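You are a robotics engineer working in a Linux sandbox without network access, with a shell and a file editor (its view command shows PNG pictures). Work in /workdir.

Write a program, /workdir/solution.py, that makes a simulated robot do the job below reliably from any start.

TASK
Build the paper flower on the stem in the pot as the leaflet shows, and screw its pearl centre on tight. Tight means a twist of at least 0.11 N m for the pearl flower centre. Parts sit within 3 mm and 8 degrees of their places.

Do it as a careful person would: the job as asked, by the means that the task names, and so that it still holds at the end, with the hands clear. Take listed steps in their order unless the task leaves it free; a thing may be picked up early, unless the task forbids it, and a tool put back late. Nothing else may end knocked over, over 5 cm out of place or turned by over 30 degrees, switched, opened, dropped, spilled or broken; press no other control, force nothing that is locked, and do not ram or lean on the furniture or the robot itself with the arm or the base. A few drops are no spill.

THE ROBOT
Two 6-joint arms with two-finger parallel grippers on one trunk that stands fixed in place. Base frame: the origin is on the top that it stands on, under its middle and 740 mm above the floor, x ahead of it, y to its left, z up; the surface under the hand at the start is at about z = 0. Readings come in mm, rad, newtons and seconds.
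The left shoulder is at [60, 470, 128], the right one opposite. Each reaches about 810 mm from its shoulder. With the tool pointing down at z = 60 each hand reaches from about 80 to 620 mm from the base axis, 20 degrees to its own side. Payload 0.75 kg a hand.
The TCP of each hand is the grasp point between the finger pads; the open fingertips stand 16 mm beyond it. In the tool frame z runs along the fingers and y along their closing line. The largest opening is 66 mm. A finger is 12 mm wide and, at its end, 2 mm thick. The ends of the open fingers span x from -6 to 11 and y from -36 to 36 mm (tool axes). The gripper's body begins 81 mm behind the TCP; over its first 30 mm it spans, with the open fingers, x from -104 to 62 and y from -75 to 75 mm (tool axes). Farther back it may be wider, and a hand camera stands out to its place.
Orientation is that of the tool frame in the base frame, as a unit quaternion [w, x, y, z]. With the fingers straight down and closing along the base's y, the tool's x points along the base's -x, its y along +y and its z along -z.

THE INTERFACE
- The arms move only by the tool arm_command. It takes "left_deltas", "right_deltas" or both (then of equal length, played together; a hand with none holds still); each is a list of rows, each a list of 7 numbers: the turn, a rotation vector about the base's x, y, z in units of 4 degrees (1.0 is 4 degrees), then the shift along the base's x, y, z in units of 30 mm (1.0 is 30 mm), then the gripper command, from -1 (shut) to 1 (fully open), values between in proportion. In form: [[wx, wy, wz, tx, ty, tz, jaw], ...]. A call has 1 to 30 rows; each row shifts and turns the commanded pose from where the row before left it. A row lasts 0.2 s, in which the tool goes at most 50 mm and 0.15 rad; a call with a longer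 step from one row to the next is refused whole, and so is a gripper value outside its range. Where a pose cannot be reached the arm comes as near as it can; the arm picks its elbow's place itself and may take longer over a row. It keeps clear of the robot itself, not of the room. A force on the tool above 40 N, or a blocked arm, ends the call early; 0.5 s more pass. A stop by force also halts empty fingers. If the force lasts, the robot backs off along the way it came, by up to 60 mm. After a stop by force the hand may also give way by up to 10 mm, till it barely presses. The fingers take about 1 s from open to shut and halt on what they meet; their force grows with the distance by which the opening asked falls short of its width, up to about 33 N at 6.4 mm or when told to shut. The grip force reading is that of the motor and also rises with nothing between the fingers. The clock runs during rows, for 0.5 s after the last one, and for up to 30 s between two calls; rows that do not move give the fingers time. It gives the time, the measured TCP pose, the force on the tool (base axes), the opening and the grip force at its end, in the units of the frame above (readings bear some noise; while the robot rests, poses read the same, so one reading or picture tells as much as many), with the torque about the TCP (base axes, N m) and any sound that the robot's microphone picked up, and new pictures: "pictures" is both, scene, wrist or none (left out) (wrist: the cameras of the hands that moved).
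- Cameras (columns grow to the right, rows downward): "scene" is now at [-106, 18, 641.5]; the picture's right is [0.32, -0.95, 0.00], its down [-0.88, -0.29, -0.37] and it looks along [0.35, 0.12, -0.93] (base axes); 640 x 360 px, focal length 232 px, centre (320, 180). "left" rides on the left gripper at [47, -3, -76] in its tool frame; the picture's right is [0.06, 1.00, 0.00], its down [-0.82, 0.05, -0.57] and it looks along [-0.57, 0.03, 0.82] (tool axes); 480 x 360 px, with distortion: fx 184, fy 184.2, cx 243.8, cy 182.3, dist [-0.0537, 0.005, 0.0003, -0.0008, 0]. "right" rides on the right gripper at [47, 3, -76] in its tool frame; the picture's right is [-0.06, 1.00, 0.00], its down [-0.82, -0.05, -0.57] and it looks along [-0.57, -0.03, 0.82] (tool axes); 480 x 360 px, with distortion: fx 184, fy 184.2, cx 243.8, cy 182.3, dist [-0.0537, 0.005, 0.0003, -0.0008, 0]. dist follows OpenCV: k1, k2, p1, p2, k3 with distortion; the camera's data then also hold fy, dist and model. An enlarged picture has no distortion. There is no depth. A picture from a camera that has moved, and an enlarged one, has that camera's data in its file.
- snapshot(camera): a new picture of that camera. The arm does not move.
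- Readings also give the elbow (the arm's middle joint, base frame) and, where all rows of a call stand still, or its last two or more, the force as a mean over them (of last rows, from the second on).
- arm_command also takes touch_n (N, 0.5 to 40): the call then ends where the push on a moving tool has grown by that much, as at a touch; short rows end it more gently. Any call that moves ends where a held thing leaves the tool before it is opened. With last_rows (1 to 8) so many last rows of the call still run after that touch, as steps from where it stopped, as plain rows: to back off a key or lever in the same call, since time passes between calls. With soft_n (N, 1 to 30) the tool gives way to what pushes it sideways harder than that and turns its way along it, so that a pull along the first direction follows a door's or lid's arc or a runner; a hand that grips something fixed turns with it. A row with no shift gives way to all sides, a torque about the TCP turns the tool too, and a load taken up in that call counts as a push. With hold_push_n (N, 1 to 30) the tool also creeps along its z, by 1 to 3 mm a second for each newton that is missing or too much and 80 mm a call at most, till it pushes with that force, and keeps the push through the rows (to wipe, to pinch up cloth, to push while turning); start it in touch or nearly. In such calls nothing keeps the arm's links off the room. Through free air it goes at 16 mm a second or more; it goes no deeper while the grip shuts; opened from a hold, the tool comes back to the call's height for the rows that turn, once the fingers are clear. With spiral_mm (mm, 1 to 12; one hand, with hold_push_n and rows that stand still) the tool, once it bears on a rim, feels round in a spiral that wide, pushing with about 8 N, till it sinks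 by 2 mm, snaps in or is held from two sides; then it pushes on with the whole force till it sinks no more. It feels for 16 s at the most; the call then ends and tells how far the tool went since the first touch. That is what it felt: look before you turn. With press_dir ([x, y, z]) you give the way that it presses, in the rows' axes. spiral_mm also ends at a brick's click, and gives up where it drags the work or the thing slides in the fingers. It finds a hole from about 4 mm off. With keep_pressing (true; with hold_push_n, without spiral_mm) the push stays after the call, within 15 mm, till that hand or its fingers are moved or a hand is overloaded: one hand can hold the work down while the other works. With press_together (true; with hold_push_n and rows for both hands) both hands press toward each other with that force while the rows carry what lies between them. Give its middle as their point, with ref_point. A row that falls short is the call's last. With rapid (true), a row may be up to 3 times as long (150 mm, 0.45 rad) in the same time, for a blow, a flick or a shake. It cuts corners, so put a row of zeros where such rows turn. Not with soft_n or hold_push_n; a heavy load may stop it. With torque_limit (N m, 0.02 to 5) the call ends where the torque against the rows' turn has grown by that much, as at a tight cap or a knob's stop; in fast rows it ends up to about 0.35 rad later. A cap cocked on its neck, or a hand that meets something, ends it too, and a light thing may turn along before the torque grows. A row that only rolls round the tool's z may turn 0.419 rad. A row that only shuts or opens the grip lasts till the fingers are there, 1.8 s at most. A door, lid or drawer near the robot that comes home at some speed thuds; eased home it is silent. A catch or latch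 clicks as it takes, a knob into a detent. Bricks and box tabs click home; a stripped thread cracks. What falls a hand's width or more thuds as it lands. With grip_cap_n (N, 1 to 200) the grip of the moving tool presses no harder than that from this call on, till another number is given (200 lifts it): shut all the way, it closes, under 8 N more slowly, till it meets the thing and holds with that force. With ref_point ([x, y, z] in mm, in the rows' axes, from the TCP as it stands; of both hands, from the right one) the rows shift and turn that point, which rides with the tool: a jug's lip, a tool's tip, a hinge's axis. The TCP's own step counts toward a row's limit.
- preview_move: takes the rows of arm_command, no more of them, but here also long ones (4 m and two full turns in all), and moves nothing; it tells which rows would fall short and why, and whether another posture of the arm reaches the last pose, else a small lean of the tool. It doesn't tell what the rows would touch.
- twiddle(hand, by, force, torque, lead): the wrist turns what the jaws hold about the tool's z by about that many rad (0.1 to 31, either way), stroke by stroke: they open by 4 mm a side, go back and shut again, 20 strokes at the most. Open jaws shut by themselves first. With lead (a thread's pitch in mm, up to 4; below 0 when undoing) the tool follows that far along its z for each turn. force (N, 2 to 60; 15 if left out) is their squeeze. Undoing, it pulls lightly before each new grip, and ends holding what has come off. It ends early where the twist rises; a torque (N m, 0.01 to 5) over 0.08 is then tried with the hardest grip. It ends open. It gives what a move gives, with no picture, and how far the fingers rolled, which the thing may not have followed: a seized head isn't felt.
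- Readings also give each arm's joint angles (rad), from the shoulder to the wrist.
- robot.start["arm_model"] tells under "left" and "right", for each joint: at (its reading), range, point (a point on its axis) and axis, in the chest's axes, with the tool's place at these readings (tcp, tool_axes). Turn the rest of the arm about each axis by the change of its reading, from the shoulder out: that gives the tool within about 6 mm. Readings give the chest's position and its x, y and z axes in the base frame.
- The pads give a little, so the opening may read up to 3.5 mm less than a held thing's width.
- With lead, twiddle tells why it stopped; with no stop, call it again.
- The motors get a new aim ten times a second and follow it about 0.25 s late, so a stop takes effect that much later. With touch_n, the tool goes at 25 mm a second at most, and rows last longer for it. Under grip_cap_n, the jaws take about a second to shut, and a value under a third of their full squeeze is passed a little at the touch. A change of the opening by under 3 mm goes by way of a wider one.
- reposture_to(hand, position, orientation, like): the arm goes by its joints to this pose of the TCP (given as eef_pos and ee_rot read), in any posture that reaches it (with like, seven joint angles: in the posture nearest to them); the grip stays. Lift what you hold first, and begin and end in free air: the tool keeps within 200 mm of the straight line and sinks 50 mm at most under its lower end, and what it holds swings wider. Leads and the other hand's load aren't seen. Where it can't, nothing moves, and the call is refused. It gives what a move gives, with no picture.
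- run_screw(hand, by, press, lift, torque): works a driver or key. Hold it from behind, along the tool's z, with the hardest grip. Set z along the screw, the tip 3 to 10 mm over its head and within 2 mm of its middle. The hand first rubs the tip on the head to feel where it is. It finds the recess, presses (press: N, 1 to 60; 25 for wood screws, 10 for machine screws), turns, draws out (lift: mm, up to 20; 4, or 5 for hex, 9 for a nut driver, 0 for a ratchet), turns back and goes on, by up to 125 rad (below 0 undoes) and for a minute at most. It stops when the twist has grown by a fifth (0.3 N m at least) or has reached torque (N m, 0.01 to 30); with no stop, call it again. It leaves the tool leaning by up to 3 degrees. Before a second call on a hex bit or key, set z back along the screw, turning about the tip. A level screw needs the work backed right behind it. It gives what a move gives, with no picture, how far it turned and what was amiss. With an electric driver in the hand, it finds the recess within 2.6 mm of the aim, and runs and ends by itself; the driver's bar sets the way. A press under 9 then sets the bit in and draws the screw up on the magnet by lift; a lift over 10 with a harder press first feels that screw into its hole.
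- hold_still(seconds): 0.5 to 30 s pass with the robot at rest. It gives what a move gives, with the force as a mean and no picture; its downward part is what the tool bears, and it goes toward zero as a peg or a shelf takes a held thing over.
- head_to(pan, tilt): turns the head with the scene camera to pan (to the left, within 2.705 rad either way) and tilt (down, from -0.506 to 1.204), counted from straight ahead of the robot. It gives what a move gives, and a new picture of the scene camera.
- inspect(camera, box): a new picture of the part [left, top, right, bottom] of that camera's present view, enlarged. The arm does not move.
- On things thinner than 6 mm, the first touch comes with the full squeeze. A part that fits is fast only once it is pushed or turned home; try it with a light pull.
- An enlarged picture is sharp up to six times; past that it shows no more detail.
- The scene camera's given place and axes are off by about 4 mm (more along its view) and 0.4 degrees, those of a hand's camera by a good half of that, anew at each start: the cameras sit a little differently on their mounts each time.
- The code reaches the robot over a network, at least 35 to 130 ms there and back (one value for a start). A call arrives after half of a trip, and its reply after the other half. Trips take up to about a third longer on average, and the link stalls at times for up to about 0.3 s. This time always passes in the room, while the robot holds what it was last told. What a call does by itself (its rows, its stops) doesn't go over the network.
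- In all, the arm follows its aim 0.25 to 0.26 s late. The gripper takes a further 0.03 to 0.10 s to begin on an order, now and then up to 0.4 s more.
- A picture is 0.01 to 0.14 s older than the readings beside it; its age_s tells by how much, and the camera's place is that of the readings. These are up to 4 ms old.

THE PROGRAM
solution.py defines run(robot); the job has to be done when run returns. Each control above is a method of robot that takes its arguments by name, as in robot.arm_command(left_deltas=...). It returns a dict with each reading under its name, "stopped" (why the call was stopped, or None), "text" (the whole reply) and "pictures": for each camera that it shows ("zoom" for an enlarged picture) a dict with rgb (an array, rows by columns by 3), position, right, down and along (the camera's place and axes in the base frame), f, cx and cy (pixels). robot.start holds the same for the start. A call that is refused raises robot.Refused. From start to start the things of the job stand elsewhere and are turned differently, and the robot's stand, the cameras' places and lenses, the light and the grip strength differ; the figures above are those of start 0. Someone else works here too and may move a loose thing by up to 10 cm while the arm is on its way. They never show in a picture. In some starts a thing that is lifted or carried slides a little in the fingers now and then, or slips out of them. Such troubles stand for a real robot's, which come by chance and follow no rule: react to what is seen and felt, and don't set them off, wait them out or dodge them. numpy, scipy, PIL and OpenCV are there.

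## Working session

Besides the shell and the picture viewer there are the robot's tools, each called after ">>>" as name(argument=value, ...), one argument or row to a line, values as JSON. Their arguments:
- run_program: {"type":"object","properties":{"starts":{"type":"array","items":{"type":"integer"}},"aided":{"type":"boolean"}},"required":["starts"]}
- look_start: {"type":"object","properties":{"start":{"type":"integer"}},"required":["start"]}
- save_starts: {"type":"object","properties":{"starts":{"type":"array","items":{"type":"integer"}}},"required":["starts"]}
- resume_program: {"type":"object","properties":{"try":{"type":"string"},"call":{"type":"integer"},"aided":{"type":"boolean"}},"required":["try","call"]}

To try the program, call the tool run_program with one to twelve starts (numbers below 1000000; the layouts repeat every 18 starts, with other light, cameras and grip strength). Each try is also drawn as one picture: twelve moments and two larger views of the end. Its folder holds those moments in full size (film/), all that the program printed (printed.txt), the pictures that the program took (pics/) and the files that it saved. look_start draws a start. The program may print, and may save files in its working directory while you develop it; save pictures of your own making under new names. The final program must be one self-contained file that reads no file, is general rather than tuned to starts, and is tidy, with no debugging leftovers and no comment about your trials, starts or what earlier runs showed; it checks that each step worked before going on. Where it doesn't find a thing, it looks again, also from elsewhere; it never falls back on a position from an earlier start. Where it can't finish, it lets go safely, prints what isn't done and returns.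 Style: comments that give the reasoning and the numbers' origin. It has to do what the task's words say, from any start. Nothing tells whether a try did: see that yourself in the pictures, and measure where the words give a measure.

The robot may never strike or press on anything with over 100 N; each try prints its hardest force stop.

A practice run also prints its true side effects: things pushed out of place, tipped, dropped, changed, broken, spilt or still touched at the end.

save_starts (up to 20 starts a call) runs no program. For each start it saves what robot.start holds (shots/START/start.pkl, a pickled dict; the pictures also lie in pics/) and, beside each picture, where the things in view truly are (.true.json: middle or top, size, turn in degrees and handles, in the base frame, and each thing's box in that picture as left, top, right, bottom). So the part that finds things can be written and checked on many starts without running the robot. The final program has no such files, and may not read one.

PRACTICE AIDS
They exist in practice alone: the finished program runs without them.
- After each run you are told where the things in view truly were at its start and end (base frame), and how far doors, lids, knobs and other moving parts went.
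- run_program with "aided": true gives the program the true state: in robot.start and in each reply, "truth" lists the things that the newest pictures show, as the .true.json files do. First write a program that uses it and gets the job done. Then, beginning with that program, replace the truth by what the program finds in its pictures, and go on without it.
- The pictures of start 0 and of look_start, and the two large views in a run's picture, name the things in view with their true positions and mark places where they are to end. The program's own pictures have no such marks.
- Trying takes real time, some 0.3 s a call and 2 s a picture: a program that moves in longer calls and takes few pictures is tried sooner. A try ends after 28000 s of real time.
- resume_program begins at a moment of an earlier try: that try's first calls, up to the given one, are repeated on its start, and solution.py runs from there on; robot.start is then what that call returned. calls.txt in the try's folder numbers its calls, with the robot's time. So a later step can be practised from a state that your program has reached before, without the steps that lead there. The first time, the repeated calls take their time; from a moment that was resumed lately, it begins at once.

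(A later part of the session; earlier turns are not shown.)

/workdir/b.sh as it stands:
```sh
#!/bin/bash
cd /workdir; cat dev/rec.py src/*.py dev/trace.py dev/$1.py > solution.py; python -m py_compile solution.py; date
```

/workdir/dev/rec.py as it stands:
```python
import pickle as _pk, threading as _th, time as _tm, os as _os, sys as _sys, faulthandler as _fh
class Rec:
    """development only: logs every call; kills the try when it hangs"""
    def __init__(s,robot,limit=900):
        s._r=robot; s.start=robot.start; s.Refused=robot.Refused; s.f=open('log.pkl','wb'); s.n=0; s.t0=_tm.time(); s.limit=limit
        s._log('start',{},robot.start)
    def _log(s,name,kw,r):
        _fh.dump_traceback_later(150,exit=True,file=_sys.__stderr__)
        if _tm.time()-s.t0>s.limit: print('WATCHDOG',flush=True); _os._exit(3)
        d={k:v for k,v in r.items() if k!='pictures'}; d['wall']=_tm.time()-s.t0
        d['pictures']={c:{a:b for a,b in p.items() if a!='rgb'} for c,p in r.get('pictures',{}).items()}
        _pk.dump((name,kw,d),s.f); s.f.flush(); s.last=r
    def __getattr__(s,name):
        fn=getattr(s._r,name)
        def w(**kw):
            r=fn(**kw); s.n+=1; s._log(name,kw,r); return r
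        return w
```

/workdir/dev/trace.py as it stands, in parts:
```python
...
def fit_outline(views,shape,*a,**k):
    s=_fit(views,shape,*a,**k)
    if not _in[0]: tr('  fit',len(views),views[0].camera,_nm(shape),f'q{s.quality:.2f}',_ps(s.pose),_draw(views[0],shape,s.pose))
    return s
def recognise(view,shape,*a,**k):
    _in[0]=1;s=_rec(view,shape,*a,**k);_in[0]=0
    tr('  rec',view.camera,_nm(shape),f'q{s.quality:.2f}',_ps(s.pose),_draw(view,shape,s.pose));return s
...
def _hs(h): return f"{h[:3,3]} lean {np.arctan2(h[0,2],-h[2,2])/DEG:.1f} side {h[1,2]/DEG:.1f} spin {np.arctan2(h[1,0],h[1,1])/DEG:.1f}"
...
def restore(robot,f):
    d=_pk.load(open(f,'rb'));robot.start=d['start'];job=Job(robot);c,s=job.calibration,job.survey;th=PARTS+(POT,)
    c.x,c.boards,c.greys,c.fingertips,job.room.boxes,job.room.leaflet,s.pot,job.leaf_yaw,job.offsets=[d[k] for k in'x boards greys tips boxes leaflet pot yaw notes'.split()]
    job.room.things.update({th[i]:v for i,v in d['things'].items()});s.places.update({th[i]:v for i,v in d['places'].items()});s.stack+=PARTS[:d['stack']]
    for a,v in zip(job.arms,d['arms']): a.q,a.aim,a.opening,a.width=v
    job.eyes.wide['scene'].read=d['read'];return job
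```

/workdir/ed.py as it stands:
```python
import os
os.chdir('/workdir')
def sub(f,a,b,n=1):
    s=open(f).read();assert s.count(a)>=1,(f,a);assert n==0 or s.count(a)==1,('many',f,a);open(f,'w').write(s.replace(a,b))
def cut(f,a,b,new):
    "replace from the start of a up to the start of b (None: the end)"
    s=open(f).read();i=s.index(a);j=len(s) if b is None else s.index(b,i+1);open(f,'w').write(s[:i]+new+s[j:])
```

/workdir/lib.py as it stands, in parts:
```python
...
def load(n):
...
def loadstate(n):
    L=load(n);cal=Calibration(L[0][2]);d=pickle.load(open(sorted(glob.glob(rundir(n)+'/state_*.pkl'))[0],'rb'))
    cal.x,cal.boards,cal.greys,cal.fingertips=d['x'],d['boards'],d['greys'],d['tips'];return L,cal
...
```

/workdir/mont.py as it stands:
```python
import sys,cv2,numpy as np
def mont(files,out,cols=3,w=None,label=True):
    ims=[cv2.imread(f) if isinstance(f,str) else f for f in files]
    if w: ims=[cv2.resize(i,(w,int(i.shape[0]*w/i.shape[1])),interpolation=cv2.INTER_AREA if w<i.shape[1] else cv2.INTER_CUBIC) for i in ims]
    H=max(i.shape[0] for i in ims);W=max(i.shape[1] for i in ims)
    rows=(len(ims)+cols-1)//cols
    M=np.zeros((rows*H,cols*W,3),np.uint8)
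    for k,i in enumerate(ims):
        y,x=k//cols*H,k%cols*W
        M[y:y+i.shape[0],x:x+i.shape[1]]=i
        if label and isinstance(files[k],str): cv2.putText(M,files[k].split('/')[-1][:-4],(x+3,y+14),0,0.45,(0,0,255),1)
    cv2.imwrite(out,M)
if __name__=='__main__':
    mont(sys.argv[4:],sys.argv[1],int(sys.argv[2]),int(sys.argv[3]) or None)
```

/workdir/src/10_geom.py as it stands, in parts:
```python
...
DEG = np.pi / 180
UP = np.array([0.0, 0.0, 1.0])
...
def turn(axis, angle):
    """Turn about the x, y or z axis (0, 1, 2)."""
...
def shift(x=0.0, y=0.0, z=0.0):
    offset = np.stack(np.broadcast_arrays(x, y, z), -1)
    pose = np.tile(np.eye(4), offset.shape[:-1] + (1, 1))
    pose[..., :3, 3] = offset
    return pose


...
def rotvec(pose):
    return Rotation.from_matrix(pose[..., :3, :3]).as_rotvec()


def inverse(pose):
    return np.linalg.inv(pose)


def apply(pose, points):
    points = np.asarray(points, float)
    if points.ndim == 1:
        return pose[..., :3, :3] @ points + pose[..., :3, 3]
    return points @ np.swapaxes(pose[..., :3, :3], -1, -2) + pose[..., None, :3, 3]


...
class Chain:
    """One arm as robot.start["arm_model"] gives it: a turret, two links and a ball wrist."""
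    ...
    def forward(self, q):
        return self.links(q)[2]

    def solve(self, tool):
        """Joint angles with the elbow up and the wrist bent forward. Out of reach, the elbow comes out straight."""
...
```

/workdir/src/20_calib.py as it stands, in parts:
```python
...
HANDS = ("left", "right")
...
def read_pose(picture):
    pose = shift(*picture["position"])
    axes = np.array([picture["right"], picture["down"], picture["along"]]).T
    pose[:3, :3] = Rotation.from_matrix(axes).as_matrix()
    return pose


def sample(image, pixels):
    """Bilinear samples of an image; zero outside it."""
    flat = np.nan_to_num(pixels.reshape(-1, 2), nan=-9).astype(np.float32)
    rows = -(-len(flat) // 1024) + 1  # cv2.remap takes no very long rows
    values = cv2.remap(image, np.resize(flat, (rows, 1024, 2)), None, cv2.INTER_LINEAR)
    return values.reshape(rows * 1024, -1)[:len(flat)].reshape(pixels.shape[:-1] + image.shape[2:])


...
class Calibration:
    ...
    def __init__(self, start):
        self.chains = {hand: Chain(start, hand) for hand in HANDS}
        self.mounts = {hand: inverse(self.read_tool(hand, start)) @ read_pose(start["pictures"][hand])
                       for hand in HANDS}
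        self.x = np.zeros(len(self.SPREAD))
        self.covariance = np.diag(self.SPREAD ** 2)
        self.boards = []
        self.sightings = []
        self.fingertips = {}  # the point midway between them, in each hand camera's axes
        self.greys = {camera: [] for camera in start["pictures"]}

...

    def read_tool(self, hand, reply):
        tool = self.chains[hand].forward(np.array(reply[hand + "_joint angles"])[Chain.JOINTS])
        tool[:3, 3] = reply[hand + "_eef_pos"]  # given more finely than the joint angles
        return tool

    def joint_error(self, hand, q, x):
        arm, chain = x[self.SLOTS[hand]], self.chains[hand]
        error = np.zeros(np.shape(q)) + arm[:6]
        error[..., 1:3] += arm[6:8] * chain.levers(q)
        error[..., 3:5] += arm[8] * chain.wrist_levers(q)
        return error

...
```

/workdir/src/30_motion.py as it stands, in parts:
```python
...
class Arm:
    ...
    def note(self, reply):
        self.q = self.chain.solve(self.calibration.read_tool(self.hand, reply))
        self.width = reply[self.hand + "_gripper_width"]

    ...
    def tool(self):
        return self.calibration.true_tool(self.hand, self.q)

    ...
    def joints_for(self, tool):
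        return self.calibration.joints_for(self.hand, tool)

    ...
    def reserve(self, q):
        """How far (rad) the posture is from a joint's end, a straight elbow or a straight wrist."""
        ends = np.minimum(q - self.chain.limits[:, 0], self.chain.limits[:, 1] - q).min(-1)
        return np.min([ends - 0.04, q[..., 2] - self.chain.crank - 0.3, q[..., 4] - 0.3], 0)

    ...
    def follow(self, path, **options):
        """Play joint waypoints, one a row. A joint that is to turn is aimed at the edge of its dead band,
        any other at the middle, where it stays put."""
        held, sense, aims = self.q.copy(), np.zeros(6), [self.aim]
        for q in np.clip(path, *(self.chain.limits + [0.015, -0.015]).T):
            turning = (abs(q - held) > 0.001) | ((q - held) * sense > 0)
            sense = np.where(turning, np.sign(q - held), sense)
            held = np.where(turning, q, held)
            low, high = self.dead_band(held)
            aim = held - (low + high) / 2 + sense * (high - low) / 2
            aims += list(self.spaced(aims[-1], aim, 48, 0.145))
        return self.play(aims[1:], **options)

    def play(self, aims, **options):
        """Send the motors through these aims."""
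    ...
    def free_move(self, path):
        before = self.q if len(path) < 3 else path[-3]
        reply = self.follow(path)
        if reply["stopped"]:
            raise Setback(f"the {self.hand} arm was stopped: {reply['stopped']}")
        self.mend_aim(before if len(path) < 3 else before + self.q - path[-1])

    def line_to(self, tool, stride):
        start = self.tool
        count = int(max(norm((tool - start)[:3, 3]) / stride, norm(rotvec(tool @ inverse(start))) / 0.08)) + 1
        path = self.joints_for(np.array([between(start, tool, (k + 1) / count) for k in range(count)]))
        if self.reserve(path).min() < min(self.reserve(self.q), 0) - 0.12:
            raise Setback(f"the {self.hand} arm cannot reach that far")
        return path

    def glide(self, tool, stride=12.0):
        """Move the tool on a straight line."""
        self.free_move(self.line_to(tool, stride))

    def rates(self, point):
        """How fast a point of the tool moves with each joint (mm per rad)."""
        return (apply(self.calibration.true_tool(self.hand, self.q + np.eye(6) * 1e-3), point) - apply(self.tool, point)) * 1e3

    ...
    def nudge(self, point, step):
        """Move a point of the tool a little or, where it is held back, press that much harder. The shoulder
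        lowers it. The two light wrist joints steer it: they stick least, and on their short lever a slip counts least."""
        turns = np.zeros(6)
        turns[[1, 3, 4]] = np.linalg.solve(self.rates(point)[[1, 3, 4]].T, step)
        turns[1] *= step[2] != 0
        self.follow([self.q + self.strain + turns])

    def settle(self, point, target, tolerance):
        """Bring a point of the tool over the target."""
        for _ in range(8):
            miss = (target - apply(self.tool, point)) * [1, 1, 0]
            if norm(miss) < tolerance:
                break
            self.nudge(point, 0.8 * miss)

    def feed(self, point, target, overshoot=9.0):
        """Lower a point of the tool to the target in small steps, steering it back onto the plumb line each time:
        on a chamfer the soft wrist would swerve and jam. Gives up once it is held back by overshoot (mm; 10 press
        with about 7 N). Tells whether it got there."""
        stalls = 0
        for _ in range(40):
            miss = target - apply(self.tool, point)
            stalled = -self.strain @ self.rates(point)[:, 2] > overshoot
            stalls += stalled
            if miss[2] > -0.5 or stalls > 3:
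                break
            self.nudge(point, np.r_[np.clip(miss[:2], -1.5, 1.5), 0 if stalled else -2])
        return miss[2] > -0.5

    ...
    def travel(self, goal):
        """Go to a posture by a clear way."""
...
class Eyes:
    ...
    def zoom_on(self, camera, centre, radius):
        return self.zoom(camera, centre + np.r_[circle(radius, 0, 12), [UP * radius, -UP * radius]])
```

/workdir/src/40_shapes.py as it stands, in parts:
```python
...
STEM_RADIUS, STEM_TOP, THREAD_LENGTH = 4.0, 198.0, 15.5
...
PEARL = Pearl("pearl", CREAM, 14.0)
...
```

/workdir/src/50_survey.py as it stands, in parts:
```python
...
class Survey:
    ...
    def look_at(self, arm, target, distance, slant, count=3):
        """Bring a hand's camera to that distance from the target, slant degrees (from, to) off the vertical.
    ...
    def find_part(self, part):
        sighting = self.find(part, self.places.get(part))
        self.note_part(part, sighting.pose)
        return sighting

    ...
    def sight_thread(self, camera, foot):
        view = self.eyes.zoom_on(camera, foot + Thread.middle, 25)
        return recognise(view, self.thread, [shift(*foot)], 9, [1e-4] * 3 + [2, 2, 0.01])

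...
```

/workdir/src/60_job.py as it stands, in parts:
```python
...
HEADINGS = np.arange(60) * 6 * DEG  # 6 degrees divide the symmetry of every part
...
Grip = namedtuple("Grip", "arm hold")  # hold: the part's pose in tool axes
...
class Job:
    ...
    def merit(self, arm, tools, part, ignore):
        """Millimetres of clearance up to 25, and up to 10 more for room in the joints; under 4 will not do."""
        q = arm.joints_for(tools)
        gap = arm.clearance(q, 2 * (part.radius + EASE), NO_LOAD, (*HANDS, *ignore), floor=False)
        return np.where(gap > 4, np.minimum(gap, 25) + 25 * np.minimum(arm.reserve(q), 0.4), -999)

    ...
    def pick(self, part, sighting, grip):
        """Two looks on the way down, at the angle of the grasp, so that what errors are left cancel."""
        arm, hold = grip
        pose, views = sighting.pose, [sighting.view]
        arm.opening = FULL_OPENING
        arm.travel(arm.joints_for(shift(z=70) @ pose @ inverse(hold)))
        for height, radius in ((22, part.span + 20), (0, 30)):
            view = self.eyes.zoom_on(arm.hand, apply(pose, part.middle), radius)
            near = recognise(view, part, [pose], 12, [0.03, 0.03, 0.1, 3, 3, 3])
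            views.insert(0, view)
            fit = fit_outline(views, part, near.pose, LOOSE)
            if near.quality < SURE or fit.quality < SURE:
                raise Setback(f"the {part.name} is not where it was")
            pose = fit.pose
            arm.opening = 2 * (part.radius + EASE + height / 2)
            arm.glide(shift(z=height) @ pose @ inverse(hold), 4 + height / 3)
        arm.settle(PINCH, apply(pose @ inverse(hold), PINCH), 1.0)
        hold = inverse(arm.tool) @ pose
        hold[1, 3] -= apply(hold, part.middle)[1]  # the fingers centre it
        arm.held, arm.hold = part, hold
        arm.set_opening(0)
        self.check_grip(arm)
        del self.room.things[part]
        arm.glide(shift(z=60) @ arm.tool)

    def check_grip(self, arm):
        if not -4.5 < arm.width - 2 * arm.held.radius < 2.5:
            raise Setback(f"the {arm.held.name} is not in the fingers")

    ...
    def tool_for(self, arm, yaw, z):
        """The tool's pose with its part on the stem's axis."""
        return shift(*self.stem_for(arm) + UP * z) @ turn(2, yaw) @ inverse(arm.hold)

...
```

```bash
cd /workdir && cat > /tmp/a.py <<'E'
from lib import *
for run,st in (('15.3','13.3'),('14.1','13.1'),('13.2','13.2')):
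    L=load(run);_,cal=loadstate(st);D=[];E=[]
    for k in range(1,len(L)):
        if L[k][0]=='arm_command':
            r=L[k][2];h=list(L[k][1])[0].split('_')[0];E.append(cal.chains[h].forward(np.array(r[h+'_joint angles'])[Chain.JOINTS])[:3,3]-r[h+'_eef_pos']);continue
        for p in L[k][2]['pictures'].values():
            h=p['camera']
            if h=='scene':continue
            ch=cal.chains[h];T=ch.forward(np.array(r[h+'_joint angles'])[Chain.JOINTS]);V=read_pose(p)@inverse(cal.mounts[h])
            D.append(np.r_[k,(V-T)[:3,3],V[:3,3]-r[h+'_eef_pos'],rotvec(V@inverse(T))*1000])
    D=np.array(D);print(run,D[:,1:].mean(0),D[:,1:].std(0),np.mean(E,0),np.std(E,0))
    if run=='15.3':print(D,{a:b for a,b in p.items() if a in('position','right')},L[2][2].keys())
E
./py /tmp/a.py
```

```text
15.3 [-0.03  0.17 -0.26  0.02  0.08 -0.17  0.24  0.18  0.05] [0.32 0.63 0.65 0.18 0.54 0.57 1.96 1.23 1.77] [ 0.01 -0.08  0.09] [0.27 0.2  0.32]
[[  3.     0.38  -1.47  -0.37   0.46  -1.13  -0.54   1.96  -2.45  -1.59]
 [  5.    -0.52  -1.04  -0.51  -0.16  -1.08  -0.52   2.48  -0.93  -5.03]
 [ 12.     0.29   0.49  -1.49  -0.13   0.26  -1.15   3.2    1.95   2.12]
 [ 21.     0.15   0.65  -0.35   0.06   0.42  -0.22   0.26  -0.28  -0.45]
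 [ 31.     0.42   0.11   0.6    0.05  -0.14   0.83  -3.05  -0.71   1.78]
 [ 50.    -0.24   0.31  -0.51   0.04   0.47  -0.3   -0.44   0.6    0.49]
 [ 67.    -0.35   0.36  -0.26   0.05   0.26  -0.42   0.77   1.45   0.26]
 [ 80.     0.25   0.64   1.11   0.01   0.6    0.95  -3.08  -0.97   1.72]
 [100.    -0.48   0.22  -0.5   -0.07   0.13  -0.24   1.49   0.6   -0.61]
 [111.    -0.33   0.57   0.58  -0.26   0.39   0.47  -2.35   0.48   0.89]
 [124.     0.02   0.36  -0.71   0.25  -0.04  -0.26   1.38   1.45   0.31]
 [140.    -0.18   0.48  -0.76  -0.18   0.34  -0.64   0.97   1.6    0.69]
 [149.     0.26   0.52  -0.26   0.09   0.53  -0.19  -0.41  -0.49   0.09]] {'position': array([193.4,  20.2, 341.9]), 'right': array([-0.65,  0.76,  0.05])} dict_keys(['stopped', 'text', 'clock', 'left_eef_pos', 'left_ee_rot', 'left_force', 'left_wrist_torque', 'left_gripper_width', 'left_grip_force', 'left_joint angles', 'left_elbow', 'right_eef_pos', 'right_ee_rot', 'right_force', 'right_wrist_torque', 'right_gripper_width', 'right_grip_force', 'right_joint angles', 'right_elbow', "left joints allow a turn about the tool's z of", 'chest position', 'chest axes', 'head pan, tilt', 'truth', 'wall', 'pictures'])
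14.1 [ 0.68  0.36  0.38  0.7   0.43  0.49 -0.74  0.21 -0.86] [0.31 0.27 0.38 0.19 0.23 0.29 0.89 0.78 0.71] [-0.03  0.02  0.02] [0.33 0.21 0.34]
13.2 [ 0.02  0.02 -0.17  0.07  0.11 -0.25 -0.36 -1.24  0.46] [0.65 0.89 0.47 0.62 0.82 0.28 1.77 1.82 1.92] [ 0.05  0.   -0.1 ] [0.28 0.25 0.31]
```

```bash
cd /workdir && python - <<'E'
from ed import *
cut('src/20_calib.py','    def read_tool(','    def joint_error(','')
sub('src/20_calib.py','''        self.mounts = {hand: inverse(self.read_tool(hand, start)) @ read_pose(start["pictures"][hand])
                       for hand in HANDS}''','''        self.mounts = {hand: inverse(chain.forward(read_joints(hand, start))) @ read_pose(start["pictures"][hand])
                       for hand, chain in self.chains.items()}''')
sub('src/20_calib.py','''def sample(image''','''def read_joints(hand, reply):
    """These are less noisy than the reading of the tool's pose."""
    return np.array(reply[hand + "_joint angles"])[Chain.JOINTS]


def sample(image''')
sub('src/30_motion.py','self.chain.solve(self.calibration.read_tool(self.hand, reply))','read_joints(self.hand, reply)')
sub('src/30_motion.py','''        self.follow([self.q + self.strain + turns])
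''','''        self.follow([self.q + turns] * 2)
''')
sub('src/30_motion.py','''        turns = np.zeros(6)
        turns[[1, 3, 4]] = np.linalg.solve(self.rates(point)[[1, 3, 4]].T, step)
        turns[1] *= step[2] != 0
''','''        turns = self.strain
        turns[[1, 3, 4]] += np.linalg.solve(self.rates(point)[[1, 3, 4]].T, step)
        if step[2] == 0:
            turns[:3] = 0
''')
sub('src/30_motion.py','''        self.follow([self.q + turns] * 2)
''','''        self.follow([self.q + turns])
''')
sub('src/30_motion.py','0 if stalled else -2]','-0.1 if stalled else -2]')
sub('src/30_motion.py','''        return self.play(aims[1:], **options)
''','''        return self.play(aims[1:] + aims[-1:], **options)  # the arm needs a row more to get there

    def rest(self):
        """Take the pull off all joints, so that the arm does not creep on."""
        self.follow([self.q])
''')
sub('src/30_motion.py','''        self.free_move(self.line_to(tool, stride))
''','''        self.free_move(self.line_to(tool, stride))
        self.rest()
''')
sub('src/60_job.py','''        self.check_grip(arm)
        part, pose = arm.held''','''        arm.rest()
        self.check_grip(arm)
        part, pose = arm.held''')
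E
./b.sh t6
```

```text
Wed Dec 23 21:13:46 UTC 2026
```

>>> run_program(
  starts=[1,2,3],
  aided=true,
)

```text
start 1: the program ran to its end; ended at 472 s after 340 calls; force stops 0; side effects: none; picture: runs/016_start1/film.png
truly, at the start (base frame, mm): weighted flower pot middle [238.0, -17.0, 99.0], turned -1.0 degrees; green paper leaf pair middle [452.0, -240.0, 18.0], turned -68.0 degrees; green stem sleeve middle [473.0, 9.0, 23.0], turned 54.0 degrees; teal paper calyx middle [300.0, -328.0, 12.0], turned 83.0 degrees; large purple petal ring middle [490.0, 313.0, 21.0], turned 32.0 degrees; pink petal ring middle [263.0, 135.0, 18.0], turned -114.0 degrees; small white petal ring middle [141.0, -229.0, 7.0], turned 82.0 degrees; yellow stamen ring middle [416.0, -50.0, 6.0], turned -86.0 degrees; pearl flower centre middle [107.0, -97.0, 12.0], turned 26.0 degrees; leaf board middle [343.0, -235.0, 3.0], turned -90.0 degrees; petal board middle [346.0, 256.0, 3.0], turned -93.0 degrees; flower leaflet middle [624.0, -20.0, 133.0], turned -91.0 degrees; orange t-shirt middle [297.0, 537.0, 40.0], its own corners (two of the hem, then the upper outer ends) [[378.0, 557.0, 11.0], [298.0, 570.0, 6.0], [224.0, 604.0, 6.0], [329.0, 459.0, 11.0]], the middle of its top edge [217.0, 499.0, 16.0], 19% lying open
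truly, at the end (base frame, mm): weighted flower pot middle [238.0, -17.0, 99.0], turned -1.0 degrees; green paper leaf pair middle [239.0, -18.0, 82.0], turned 179.0 degrees; green stem sleeve middle [239.0, -17.0, 104.0], turned 11.0 degrees; teal paper calyx middle [236.0, -13.0, 133.0], turned 124.0 degrees; large purple petal ring middle [238.0, -17.0, 154.0], turned 89.0 degrees; pink petal ring middle [238.0, -18.0, 162.0], turned -126.0 degrees; small white petal ring middle [239.0, -15.0, 170.0], turned 72.0 degrees; yellow stamen ring middle [239.0, -17.0, 181.0], turned -97.0 degrees; pearl flower centre middle [107.0, -97.0, 12.0], turned 26.0 degrees; orange t-shirt middle [297.0, 537.0, 40.0], its own corners (two of the hem, then the upper outer ends) [[378.0, 557.0, 11.0], [298.0, 570.0, 6.0], [224.0, 604.0, 6.0], [329.0, 459.0, 11.0]], the middle of its top edge [217.0, 499.0, 16.0], 19% lying open; t-shirt tray middle [383.0, 543.0, 23.0], turned -90.0 degrees; blue t-shirt middle [467.0, 549.0, 34.0], its own corners (two of the hem, then the upper outer ends) [[514.0, 572.0, 6.0], [501.0, 512.0, 5.0], [479.0, 470.0, 5.0], [436.0, 579.0, 5.0]], the middle of its top edge [480.0, 493.0, 33.0], 19% lying open; petal board middle [346.0, 256.0, 3.0], turned -93.0 degrees; leaf board middle [343.0, -235.0, 3.0], turned -90.0 degrees

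start 2: the program ran to its end; ended at 487 s after 336 calls; force stops 0; side effects: none; picture: runs/016_start2/film.png
truly, at the start (base frame, mm): weighted flower pot middle [399.0, 8.0, 99.0], turned 118.0 degrees; green paper leaf pair middle [454.0, -237.0, 18.0], turned 77.0 degrees; green stem sleeve middle [227.0, 21.0, 23.0], turned -33.0 degrees; teal paper calyx middle [105.0, -141.0, 6.0], turned 180.0 degrees; large purple petal ring middle [471.0, 305.0, 21.0], turned -97.0 degrees; pink petal ring middle [272.0, 341.0, 18.0], turned -93.0 degrees; small white petal ring middle [280.0, -341.0, 13.0], turned -137.0 degrees; yellow stamen ring middle [348.0, 207.0, 12.0], turned -1.0 degrees; pearl flower centre middle [169.0, 5.0, 12.0], turned -75.0 degrees; petal board middle [348.0, 263.0, 3.0], turned -89.0 degrees; leaf board middle [343.0, -235.0, 3.0], turned -90.0 degrees; flower leaflet middle [623.0, -74.0, 133.0], turned -93.0 degrees
truly, at the end (base frame, mm): weighted flower pot middle [399.0, 8.0, 99.0], turned 118.0 degrees; green paper leaf pair middle [399.0, 7.0, 82.0], turned -145.0 degrees; green stem sleeve middle [399.0, 8.0, 104.0], turned -77.0 degrees; teal paper calyx middle [401.0, 4.0, 133.0], turned -55.0 degrees; large purple petal ring middle [399.0, 8.0, 154.0], turned 5.0 degrees; pink petal ring middle [399.0, 8.0, 162.0], turned 155.0 degrees; small white petal ring middle [401.0, 6.0, 170.0], turned -36.0 degrees; yellow stamen ring middle [399.0, 8.0, 181.0], turned -90.0 degrees; pearl flower centre middle [169.0, 5.0, 12.0], turned -75.0 degrees; orange t-shirt middle [297.0, 537.0, 40.0], its own corners (two of the hem, then the upper outer ends) [[378.0, 556.0, 11.0], [298.0, 570.0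, 6.0], [224.0, 604.0, 6.0], [329.0, 459.0, 11.0]], the middle of its top edge [217.0, 499.0, 16.0], 19% lying open; t-shirt tray middle [383.0, 543.0, 23.0], turned -90.0 degrees; blue t-shirt middle [467.0, 549.0, 34.0], its own corners (two of the hem, then the upper outer ends) [[514.0, 572.0, 6.0], [501.0, 512.0, 5.0], [480.0, 470.0, 5.0], [436.0, 579.0, 5.0]], the middle of its top edge [480.0, 493.0, 33.0], 19% lying open; petal board middle [348.0, 263.0, 3.0], turned -89.0 degrees; leaf board middle [343.0, -235.0, 3.0], turned -90.0 degrees

start 3: the program ran to its end; ended at 477 s after 321 calls; force stops 0; side effects: none; picture: runs/016_start3/film.png
truly, at the start (base frame, mm): weighted flower pot middle [187.0, 22.0, 99.0], turned 15.0 degrees; green paper leaf pair middle [478.0, -307.0, 18.0], turned 160.0 degrees; green stem sleeve middle [543.0, 306.0, 23.0], turned 176.0 degrees; teal paper calyx middle [439.0, -180.0, 12.0], turned -93.0 degrees; large purple petal ring middle [204.0, 231.0, 21.0], turned 144.0 degrees; pink petal ring middle [412.0, 149.0, 18.0], turned -79.0 degrees; small white petal ring middle [222.0, -261.0, 13.0], turned 105.0 degrees; yellow stamen ring middle [314.0, 7.0, 6.0], turned 135.0 degrees; pearl flower centre middle [135.0, -146.0, 12.0], turned 5.0 degrees; petal board middle [343.0, 265.0, 3.0], turned -90.0 degrees; leaf board middle [344.0, -226.0, 3.0], turned -90.0 degrees; orange t-shirt middle [297.0, 537.0, 40.0], its own corners (two of the hem, then the upper outer ends) [[378.0, 556.0, 11.0], [298.0, 570.0, 6.0], [224.0, 604.0, 6.0], [329.0, 459.0, 11.0]], the middle of its top edge [217.0, 499.0, 16.0], 19% lying open; flower leaflet middle [625.0, -32.0, 133.0], turned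 -90.0 degrees; t-shirt tray middle [383.0, 543.0, 23.0], turned -90.0 degrees; blue t-shirt middle [467.0, 549.0, 34.0], its own corners (two of the hem, then the upper outer ends) [[514.0, 572.0, 6.0], [501.0, 512.0, 5.0], [480.0, 470.0, 5.0], [436.0, 579.0, 5.0]], the middle of its top edge [480.0, 493.0, 33.0], 19% lying open
truly, at the end (base frame, mm): weighted flower pot middle [187.0, 22.0, 99.0], turned 15.0 degrees; green paper leaf pair middle [186.0, 22.0, 82.0], turned 126.0 degrees; large purple petal ring middle [187.0, 21.0, 154.0], turned 155.0 degrees; pink petal ring middle [187.0, 21.0, 162.0], turned -114.0 degrees; small white petal ring middle [187.0, 24.0, 170.0], turned 125.0 degrees; yellow stamen ring middle [187.0, 22.0, 181.0], turned 125.0 degrees; pearl flower centre middle [135.0, -146.0, 12.0], turned 5.0 degrees; orange t-shirt middle [297.0, 537.0, 40.0], its own corners (two of the hem, then the upper outer ends) [[378.0, 556.0, 11.0], [298.0, 570.0, 6.0], [224.0, 604.0, 6.0], [329.0, 459.0, 11.0]], the middle of its top edge [217.0, 499.0, 16.0], 19% lying open; t-shirt tray middle [383.0, 543.0, 23.0], turned -90.0 degrees; blue t-shirt middle [467.0, 549.0, 34.0], its own corners (two of the hem, then the upper outer ends) [[514.0, 572.0, 6.0], [501.0, 512.0, 5.0], [480.0, 470.0, 5.0], [436.0, 579.0, 5.0]], the middle of its top edge [480.0, 493.0, 33.0], 19% lying open; petal board middle [343.0, 265.0, 3.0], turned -90.0 degrees; leaf board middle [344.0, -226.0, 3.0], turned -90.0 degrees
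```

```bash
cd /workdir; for s in 1 2 3; do grep -B1 STATE runs/016_start$s/trace.txt | grep "rec\|STATE 7" | tail -8| cut -c1-120; grep -c "feed False" runs/016_start$s/trace.txt; done; grep "feed\|sight_held" runs/016_start1/trace.txt | cut -c1-200; ls runs/016_start1/film
```

```text
[105 0s]   rec scene leaf pair q0.80 [237.8 -17.6  69.2] ax[0.3 0.2] tilt 0.3 yaw -0.8 o021
[150 0s]   rec scene sleeve q0.45 [237.3 -16.7  83.2] ax[-0.   0.1] tilt 0.1 yaw 129.4 o030
[186 0s]   rec scene calyx q0.81 [237.3 -16.4 127.1] ax[ 0. -0.] tilt 0.0 yaw 52.3 o039
[223 0s]   rec scene purple ring q0.90 [237.1 -17.1 139.2] ax[ 0.4 -0.1] tilt 0.4 yaw 29.1 o048
[260 0s]   rec scene pink ring q0.88 [236.7 -17.2 152.2] ax[ 0.1 -0.1] tilt 0.1 yaw 54.2 o057
[298 0s]   rec scene white ring q0.90 [236.3 -17.4 164.4] ax[0.  0.2] tilt 0.2 yaw -0.3 o066
[340 0s]   rec scene stamen ring q0.76 [236.8 -17.2 176.1] ax[0.1 0. ] tilt 0.1 yaw 10.9 o076
[340 0s] STATE 7 call 340
0
[99 0s]   rec scene leaf pair q0.84 [398.7   4.7  70.2] ax[0.2 0.3] tilt 0.3 yaw 35.0 o021
[137 0s]   rec scene sleeve q0.51 [397.    6.1  83.2] ax[ 0.1 -0.4] tilt 0.4 yaw 40.0 o030
[178 0s]   rec scene calyx q0.77 [396.7   5.5 129. ] ax[-0.1  0.2] tilt 0.2 yaw 16.3 o039
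[222 0s]   rec scene purple ring q0.89 [399.2   5.7 138.9] ax[0.1 0. ] tilt 0.1 yaw 64.9 o048
[261 0s]   rec scene pink ring q0.86 [398.3   4.7 152.1] ax[-0.1  0.1] tilt 0.2 yaw 35.3 o057
[301 0s]   rec scene white ring q0.87 [396.8   5.2 164.8] ax[-0.3  0.3] tilt 0.4 yaw 35.9 o066
[336 0s]   rec scene stamen ring q0.77 [397.8   5.6 176. ] ax[0.2 0.1] tilt 0.2 yaw 9.5 o075
[336 0s] STATE 7 call 336
0
[104 0s]   rec scene leaf pair q0.81 [185.8  18.1  69.2] ax[0.3 0.1] tilt 0.3 yaw 125.0 o021
[142 0s]   rec scene sleeve q0.56 [185.8  17.3  82.9] ax[0.  0.2] tilt 0.2 yaw 126.2 o030
[176 0s]   rec scene calyx q0.86 [185.8  18.6 126.8] ax[0.1 0.1] tilt 0.2 yaw 44.2 o039
[210 0s]   rec scene purple ring q0.87 [185.8  18.  138.6] ax[0.3 0.1] tilt 0.3 yaw 34.4 o048
[245 0s]   rec scene pink ring q0.91 [186.   17.5 151.2] ax[ 0.2 -0.1] tilt 0.2 yaw 4.9 o057
[280 0s]   rec scene white ring q0.88 [186.4  18.  162.9] ax[0.2 0. ] tilt 0.2 yaw 52.0 o066
[321 0s]   rec scene stamen ring q0.85 [184.5  18.3 176.1] ax[0.1 0.1] tilt 0.1 yaw 11.5 o076
[321 0s] STATE 7 call 321
0
[81 0s] sight_held q0.87 [-2.1  0.4 24.6] lean 28.4 side 0.0 spin 48.0 o019
[84 0s] sight_held q0.89 [-1.1  0.3 24. ] lean 26.3 side -0.6 spin 48.0 o020
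[98 138s] feed True 0.0,-0.2,14/0 0.4,-0.5,13/1 0.3,-0.3,12/2 -1.1,0.8,12/3 0.1,-0.6,9/2 -0.7,0.4,7/2 0.1,-0.2,4/2 0.3,0.1,2/1 -0.1,-1.9,1/2 -0.3,-0.7,-2/2 0.5,0.8,-3/2 0.4,0.3,-5/2 0.5,-0.2,-5/4 -0.5
[128 0s] sight_held q0.91 [-9.1  1.4 42.7] lean 26.0 side -0.3 spin 162.5 o028
[131 0s] sight_held q0.91 [-9.4  1.6 42.9] lean 25.8 side -0.6 spin 162.5 o029
[143 206s] feed True -0.2,0.4,5/-0 -0.1,0.2,3/0 0.1,-0.2,-0/0 -0.5,0.8,-4/0 0.1,-0.2,-7/-0 -0.2,0.3,-8/2 -0.0,-0.0,-11/0
[168 0s] sight_held q0.95 [-0.3  0.2 21.1] lean 27.2 side 0.4 spin 101.2 o037
[172 0s] sight_held q0.95 [-0.8 -0.1 21.1] lean 27.8 side -0.1 spin 101.2 o038
[179 257s] feed True 0.4,-0.1,8/0 -0.7,0.8,8/1 -0.1,0.0,6/1 1.2,-1.2,2/-0 0.4,-0.3,-2/-0 -0.6,0.1,-3/1 0.8,-0.3,-7/-0 -0.1,0.1,-9/0
[204 0s] sight_held q0.86 [-1.3  1.1 22.4] lean 26.6 side 0.6 spin 24.0 o046
[207 0s] sight_held q0.86 [-0.7  1.1 20.9] lean 26.6 side -0.5 spin 24.0 o047
[216 305s] feed True 0.1,-0.4,10/0 -0.1,-0.0,9/2 -0.3,0.3,7/3 -0.8,0.6,3/1 -0.6,0.3,-0/0 0.1,-0.7,-1/2 0.8,-0.8,-1/3 -0.4,-0.7,-4/2 -0.8,0.6,-8/1 -0.6,0.5,-10/0
[240 0s] sight_held q0.89 [-0.3  0.9 22.2] lean 26.1 side 0.9 spin -66.2 o055
[243 0s] sight_held q0.88 [ 0.   1.4 20.8] lean 25.9 side -1.2 spin -66.2 o056
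[253 356s] feed True 0.1,0.4,10/-0 -0.1,-0.1,8/-0 -0.8,0.9,6/0 -0.5,0.4,2/-0 0.0,-0.4,1/1 1.1,0.4,-1/1 0.3,-0.3,-3/1 -0.2,0.4,-6/0 -0.1,0.2,-8/1 0.2,-0.4,-10/0
[278 0s] sight_held q0.88 [ 0.  -0.3 21.9] lean 26.1 side -0.7 spin 179.5 o064
[280 0s] sight_held q0.88 [-0.2 -0.3 22.1] lean 27.2 side -0.7 spin 179.5 o065
[291 407s] feed True -0.0,-0.0,11/0 0.5,-0.2,8/0 0.4,-0.1,5/0 -0.2,-1.0,1/0 0.0,0.3,-2/0 -0.3,0.4,-4/0 0.4,-0.1,-6/0 -0.2,-1.1,-10/0
[322 0s] sight_held q0.88 [-1.5  0.1 24.2] lean 26.7 side 1.2 spin 119.8 o074
[324 0s] sight_held q0.88 [-1.1 -0.  24.7] lean 23.9 side 2.7 spin 119.7 o075
[333 461s] feed True 0.1,-0.2,7/0 -0.1,-0.4,5/0 -0.1,-0.4,5/2 0.3,0.1,3/3 0.5,0.5,0/2 0.7,0.1,-2/2 -0.9,-0.5,-4/2 -0.2,-0.5,-7/1 -0.3,-0.2,-9/0
00_0s.png
01_20s.png
02_47s.png
03_74s.png
04_104s.png
05_133s.png
06_161s.png
07_200s.png
08_256s.png
09_318s.png
10_398s.png
11_472s.png
```

View /workdir/runs/016_start1/film.png

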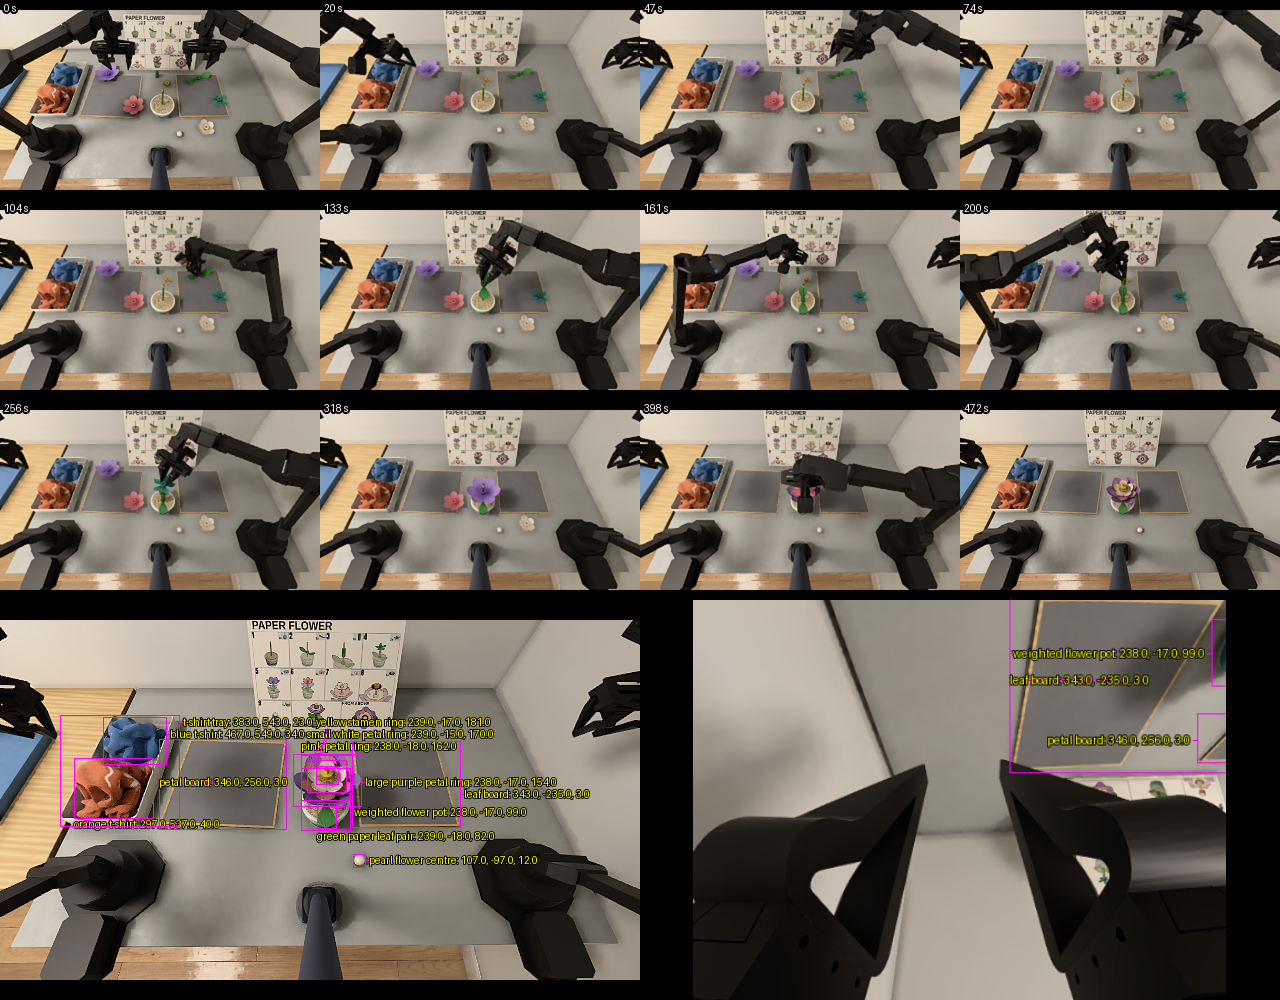

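```bash
cd /workdir && cat > dev/t8.py <<'E'
def T(job,tag):
    r=job.robot.inspect(camera='scene',box=[200,60,440,260]) if 0 else None
    job.eyes.zoom_on(OBS[0],job.survey.pot+UP*195,40)
    print(tag,[(t['name'].split()[0],np.array(t.get('middle')),t.get('turn',t.get('turn_deg'))) for t in job.robot.last['truth'] if t['name'].split()[0] in('pearl','yellow','weighted','small','pink','large')],flush=True)
OBS=['left']
def run(robot):
    robot=_R[0]=Rec(robot,900);job=restore(robot,'/workdir/runs/016_start1/state_7.pkl');sv=job.survey
    part=PEARL;s=sv.find_part(part);arm=job.arms[1];print(robot.last['truth'][0])
    holds=shift(0,0,16)@turn(1,np.pi)@turn(2,(np.arange(12)*30+15)*DEG)@shift(z=-2.5)
    m=np.min([job.merit(arm,shift(z=z)@s.pose@inverse(holds),part,(part,)) for z in(0,30,70)],0);print(m)
    job.pick(part,s,Grip(arm,holds[m.argmax()]))
    yaws=HEADINGS;q=arm.joints_for(job.tool_for(arm,yaws,STEM_TOP));yaw=yaws[abs(q[:,5]).argmin()];print(arm.reserve(q).max())
    vs=[]
    for side in (1,-1,0):
        t=job.tool_for(arm,yaw,STEM_TOP+12)@shift(-20,30*side,0)
        arm.travel(arm.joints_for(t)) if side==1 else arm.glide(t)
        si=sv.sight_thread(arm.hand,sv.pot);vs.insert(0,si.view)
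    fit=fit_outline(vs,sv.thread,si.pose,[1e-4]*3+[3,3,3],(4,2,1,.6));foot=fit.pose[:3,3];job.offsets[arm.hand]=foot-sv.pot
    pose=arm.tool@arm.hold;v=job.eyes.zoom_on(arm.hand,apply(pose,UP*12),20);f=recognise(v,part,[pose],5,[.02,.02,.05,2,2,2]);arm.hold=inverse(arm.tool)@f.pose;print(_hs(arm.hold))
    arm.glide(job.tool_for(arm,yaw,STEM_TOP+8),4)
    print('observer',sv.look_at(job.arms[0],sv.pot+UP*195,230,(68,78),10));T(job,'hover')
    p=arm.hold[:3,3];arm.settle(p,foot,.4);arm.feed(p,foot+UP*(STEM_TOP-10),6);T(job,'fed')
    for by in (6.3,12.6,31,31,10):
        r=robot.twiddle(hand=arm.hand,by=by,lead=1.25,torque=0.16);arm.note(r);print(by,r['stopped'],[l for l in r['text'].split('\n') if not l.startswith(('left','chest','head','right_j','right_el','right_ee_'))],apply(arm.tool,p)-foot);T(job,'tw')
E
./b.sh t8
```

```text
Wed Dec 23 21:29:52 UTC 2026
```

>>> resume_program(
  try="016_start1",
  call=340,
  aided=true,
)

```text
start 1: the program ran to its end; ended at 544 s after 44 calls; force stops 0; side effects: none; picture: runs/017_start1/film.png
truly, at the start (base frame, mm): weighted flower pot middle [238.0, -17.0, 99.0], turned -1.0 degrees; green paper leaf pair middle [452.0, -240.0, 18.0], turned -68.0 degrees; green stem sleeve middle [473.0, 9.0, 23.0], turned 54.0 degrees; teal paper calyx middle [300.0, -328.0, 12.0], turned 83.0 degrees; large purple petal ring middle [490.0, 313.0, 21.0], turned 32.0 degrees; pink petal ring middle [263.0, 135.0, 18.0], turned -114.0 degrees; small white petal ring middle [141.0, -229.0, 7.0], turned 82.0 degrees; yellow stamen ring middle [416.0, -50.0, 6.0], turned -86.0 degrees; pearl flower centre middle [107.0, -97.0, 12.0], turned 26.0 degrees; leaf board middle [343.0, -235.0, 3.0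], turned -90.0 degrees; petal board middle [346.0, 256.0, 3.0], turned -93.0 degrees; flower leaflet middle [624.0, -20.0, 133.0], turned -91.0 degrees; orange t-shirt middle [297.0, 537.0, 40.0], its own corners (two of the hem, then the upper outer ends) [[378.0, 557.0, 11.0], [298.0, 570.0, 6.0], [224.0, 604.0, 6.0], [329.0, 459.0, 11.0]], the middle of its top edge [217.0, 499.0, 16.0], 19% lying open
truly, at the end (base frame, mm): weighted flower pot middle [238.0, -17.0, 99.0], turned -1.0 degrees; green paper leaf pair middle [238.0, -18.0, 82.0], turned 179.0 degrees; large purple petal ring middle [239.0, -18.0, 155.0], turned 89.0 degrees; pink petal ring middle [239.0, -18.0, 164.0], turned -127.0 degrees; small white petal ring middle [240.0, -15.0, 172.0], turned 66.0 degrees; yellow stamen ring middle [238.0, -17.0, 183.0], turned -97.0 degrees; pearl flower centre middle [284.0, -52.0, 164.0], turned 125.0 degrees; petal board middle [346.0, 256.0, 3.0], turned -93.0 degrees; flower leaflet middle [624.0, -20.0, 133.0], turned -91.0 degrees; leaf board middle [343.0, -235.0, 3.0], turned -90.0 degrees
t_eef_pos: [246.9, -19.4, 216.9]', 'right_force: [0.0, 0.3, 1.1]', 'right_mean force: [0.4, 0.83, 0.86]', 'right_wrist_torque: [-0.12, 0.03, 0.0]', 'right_gripper_width: 0.0', 'right_grip_force: 24.9', 'fingers rolled: 0.0', 'strokes: 0', 'stopped: the jaws are shut, and hold nothing'] [ -1.2  -4.6 202.7]
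tw [('weighted', array(None, dtype=object), None), ('large', array(None, dtype=object), None), ('pink', array(None, dtype=object), None), ('small', array(None, dtype=object), None), ('yellow', array(None, dtype=object), None), ('pearl', array(None, dtype=object), None)]
31 the jaws are shut, and hold nothing ['clock: 539.2', 'right_eef_pos: [246.9, -19.4, 216.9]', 'right_force: [0.9, 1.2, -0.1]', 'right_mean force: [0.17, 0.5, 0.49]', 'right_wrist_torque: [-0.11, 0.03, -0.04]', 'right_gripper_width: 0.0', 'right_grip_force: 25.3', 'fingers rolled: 0.0', 'strokes: 0', 'stopped: the jaws are shut, and hold nothing'] [ -1.2  -4.6 202.7]
tw [('weighted', array(None, dtype=object), None), ('large', array(None, dtype=object), None), ('pink', array(None, dtype=object), None), ('small', array(None, dtype=object), None), ('yellow', array(None, dtype=object), None), ('pearl', array(None, dtype=object), None)]
31 the jaws are shut, and hold nothing ['clock: 541.4', 'right_eef_pos: [246.9, -19.4, 216.9]', 'right_force: [-0.5, 0.8, 0.2]', 'right_mean force: [0.01, 0.48, 0.44]', 'right_wrist_torque: [-0.08, 0.01, 0.0]', 'right_gripper_width: 0.0', 'right_grip_force: 25.4', 'fingers rolled: 0.0', 'strokes: 0', 'stopped: the jaws are shut, and hold nothing'] [ -1.2  -4.6 202.7]
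tw [('weighted', array(None, dtype=object), None), ('large', array(None, dtype=object), None), ('pink', array(None, dtype=object), None), ('small', array(None, dtype=object), None), ('yellow', array(None, dtype=object), None), ('pearl', array(None, dtype=object), None)]
10 the jaws are shut, and hold nothing ['clock: 543.5', 'right_eef_pos: [246.9, -19.3, 216.9]', 'right_force: [0.5, 0.6, -0.3]', 'right_mean force: [0.16, 0.41, 0.5]', 'right_wrist_torque: [-0.1, 0.03, 0.0]', 'right_gripper_width: 0.0', 'right_grip_force: 24.8', 'fingers rolled: 0.0', 'strokes: 0', 'stopped: the jaws are shut, and hold nothing'] [ -1.2  -4.6 202.7]
tw [('weighted', array(None, dtype=object), None), ('large', array(None, dtype=object), None), ('pink', array(None, dtype=object), None), ('small', array(None, dtype=object), None), ('yellow', array(None, dtype=object), None), ('pearl', array(None, dtype=object), None)]
```

```bash
cd /workdir && head -9 runs/017_start1/printed.txt | cut -c1-700; cut -c1-420 runs/017_start1/trace.txt; ls runs/017_start1/pics/*.png | xargs -n1 basename | tr '\n' ' '; ./py mont.py /tmp/m.png 4 400 runs/017_start1/o00[4689].jpg runs/017_start1/o010.jpg $(ls runs/017_start1/pics/*zoom.png | tail -7 | head -3)
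```

```text
{'name': 'weighted flower pot', 'centre': [238.0, -17.0, 99.0], 'size': [120.0, 120.0, 198.0], 'yaw': -1.0, 'tilt': 0, 'foot_top_z': [0.0, 198.0]}
[  23.4 -999.  -999.    15.3   21.3   22.9   23.1 -999.  -999.    17.9 -999.  -999. ]
0.44247233755749144
[ 0.2 -0.8 18.5] lean -1.2 side -0.3 spin 14.4
observer True
hover [('weighted', array(None, dtype=object), None), ('large', array(None, dtype=object), None), ('pink', array(None, dtype=object), None), ('small', array(None, dtype=object), None), ('yellow', array(None, dtype=object), None), ('pearl', array(None, dtype=object), None)]
fed [('weighted', array(None, dtype=object), None), ('large', array(None, dtype=object), None), ('pink', array(None, dtype=object), None), ('small', array(None, dtype=object), None), ('yellow', array(None, dtype=object), None), ('pearl', array(None, dtype=object), None)]
6.3 the grip shut on nothing ['clock: 534.9', 'right_eef_pos: [246.8, -19.5, 216.9]', 'right_force: [-0.2, 1.0, 1.2]', 'right_mean force: [0.23, 0.93, 0.76]', 'right_wrist_torque: [-0.15, 0.02, -0.04]', 'right_gripper_width: 0.0', 'right_grip_force: 25.1', 'fingers rolled: 2.618', 'strokes: 2', 'stopped: the grip shut on nothing'] [ -1.2  -4.8 202.7]
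tw [('weighted', array(None, dtype=object), None), ('large', array(None, dtype=object), None), ('pink', array(None, dtype=object), None), ('small', array(None, dtype=object), None), ('yellow', array(None, dtype=object), None), ('pearl', array(None, dtype=object), None)]
[1 0s]   rec scene pearl q0.61 [106.7 -97.5  -1.8] ax[-2.1  0.3] tilt 2.2 yaw -1.3 o001
[3 0s]   rec right pearl q0.81 [106.4 -97.3  -0.1] ax[0.3 0.5] tilt 0.5 yaw -3.9 o002
[3 0s]   fit 2 right pearl q0.73 [106.5 -97.3  -0. ] ax[-0.6  0.3] tilt 0.6 yaw -3.3 o003
[5 479s] glide right to [106.3 -97.2  40.5] miss [-0.5 -1.3 -1.2] F[-0.1, 1.7, -0.4]
[6 0s]   rec right pearl q0.82 [106.1 -97.2   0.4] ax[ 0.4 -0.2] tilt 0.5 yaw -3.3 o004
[6 0s]   fit 3 right pearl q0.74 [106.3 -97.3   0.3] ax[-0.3  0.2] tilt 0.4 yaw -3.4 o005
[8 482s] glide right to [106.2 -97.2  18.8] miss [-0.4 -0.   0.2] F[-0.4, 3.3, -1.5]
[8 482s] settle miss [-0.5 -0.   0.3]
[9 484s] set_opening 0 -> 26.2 31.9N
[11 487s] glide right to [105.4 -97.2  79. ] miss [0.4 0.4 1.9] F[-0.8, -1.5, -3.3]
[11 487s] pick [-0.4  0.  18.7] lean 0.2 side -0.1 spin 14.8
[13 0s]   rec right Thread q0.35 [238.5 -17.9   0. ] ax[0. 0.] tilt 0.0 yaw 0.0 o006
[15 494s] glide right to [273.2  -8.9 228.7] miss [ 0.4  0.1 -1.3] F[7.6, 14.4, 7.4]
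[16 0s]   rec right Thread q0.57 [238.7 -18.4   0. ] ax[-0.  0.] tilt 0.0 yaw 0.0 o007
[18 496s] glide right to [245.1   1.8 228.7] miss [ 0.2  1.3 -0.2] F[2.8, 5.3, 3.5]
[19 0s]   rec right Thread q0.25 [245.1 -18.9  -0. ] ax[-0. -0.] tilt 0.0 yaw 0.0 o008
[19 0s]   fit 3 right Thread q0.13 [247.1 -18.4  -4.6] ax[-0.  0.] tilt 0.0 yaw 0.0 o009
[20 0s]   rec right pearl q0.76 [246.    2.5 210. ] ax[0.6 1.4] tilt 1.5 yaw 83.7 o010
[22 499s] glide right to [246.1 -18.3 219.9] miss [ 0.2 -0.4 -2.6] F[3.3, 6.0, 4.0]
[25 504s] settle miss [  0.4  -0.  203.5]
[33 512s] feed False 0.4,-0.0,1/0 0.2,-0.2,1/2 0.1,-0.3,0/4 -0.3,-0.2,0/6 -0.2,0.0,1/7 -0.3,-0.1,-0/6 -0.3,-0.1,-0/8 -0.3,-0.1,-0/8 -0.3,-0.1,-0/0
382_zoom.png 383_zoom.png 385_zoom.png 388_zoom.png 396_zoom.png 399_zoom.png 402_zoom.png 403_zoom.png 407_zoom.png 417_zoom.png 420_zoom.png 422_zoom.png 424_zoom.png 426_zoom.png 428_zoom.png 
```

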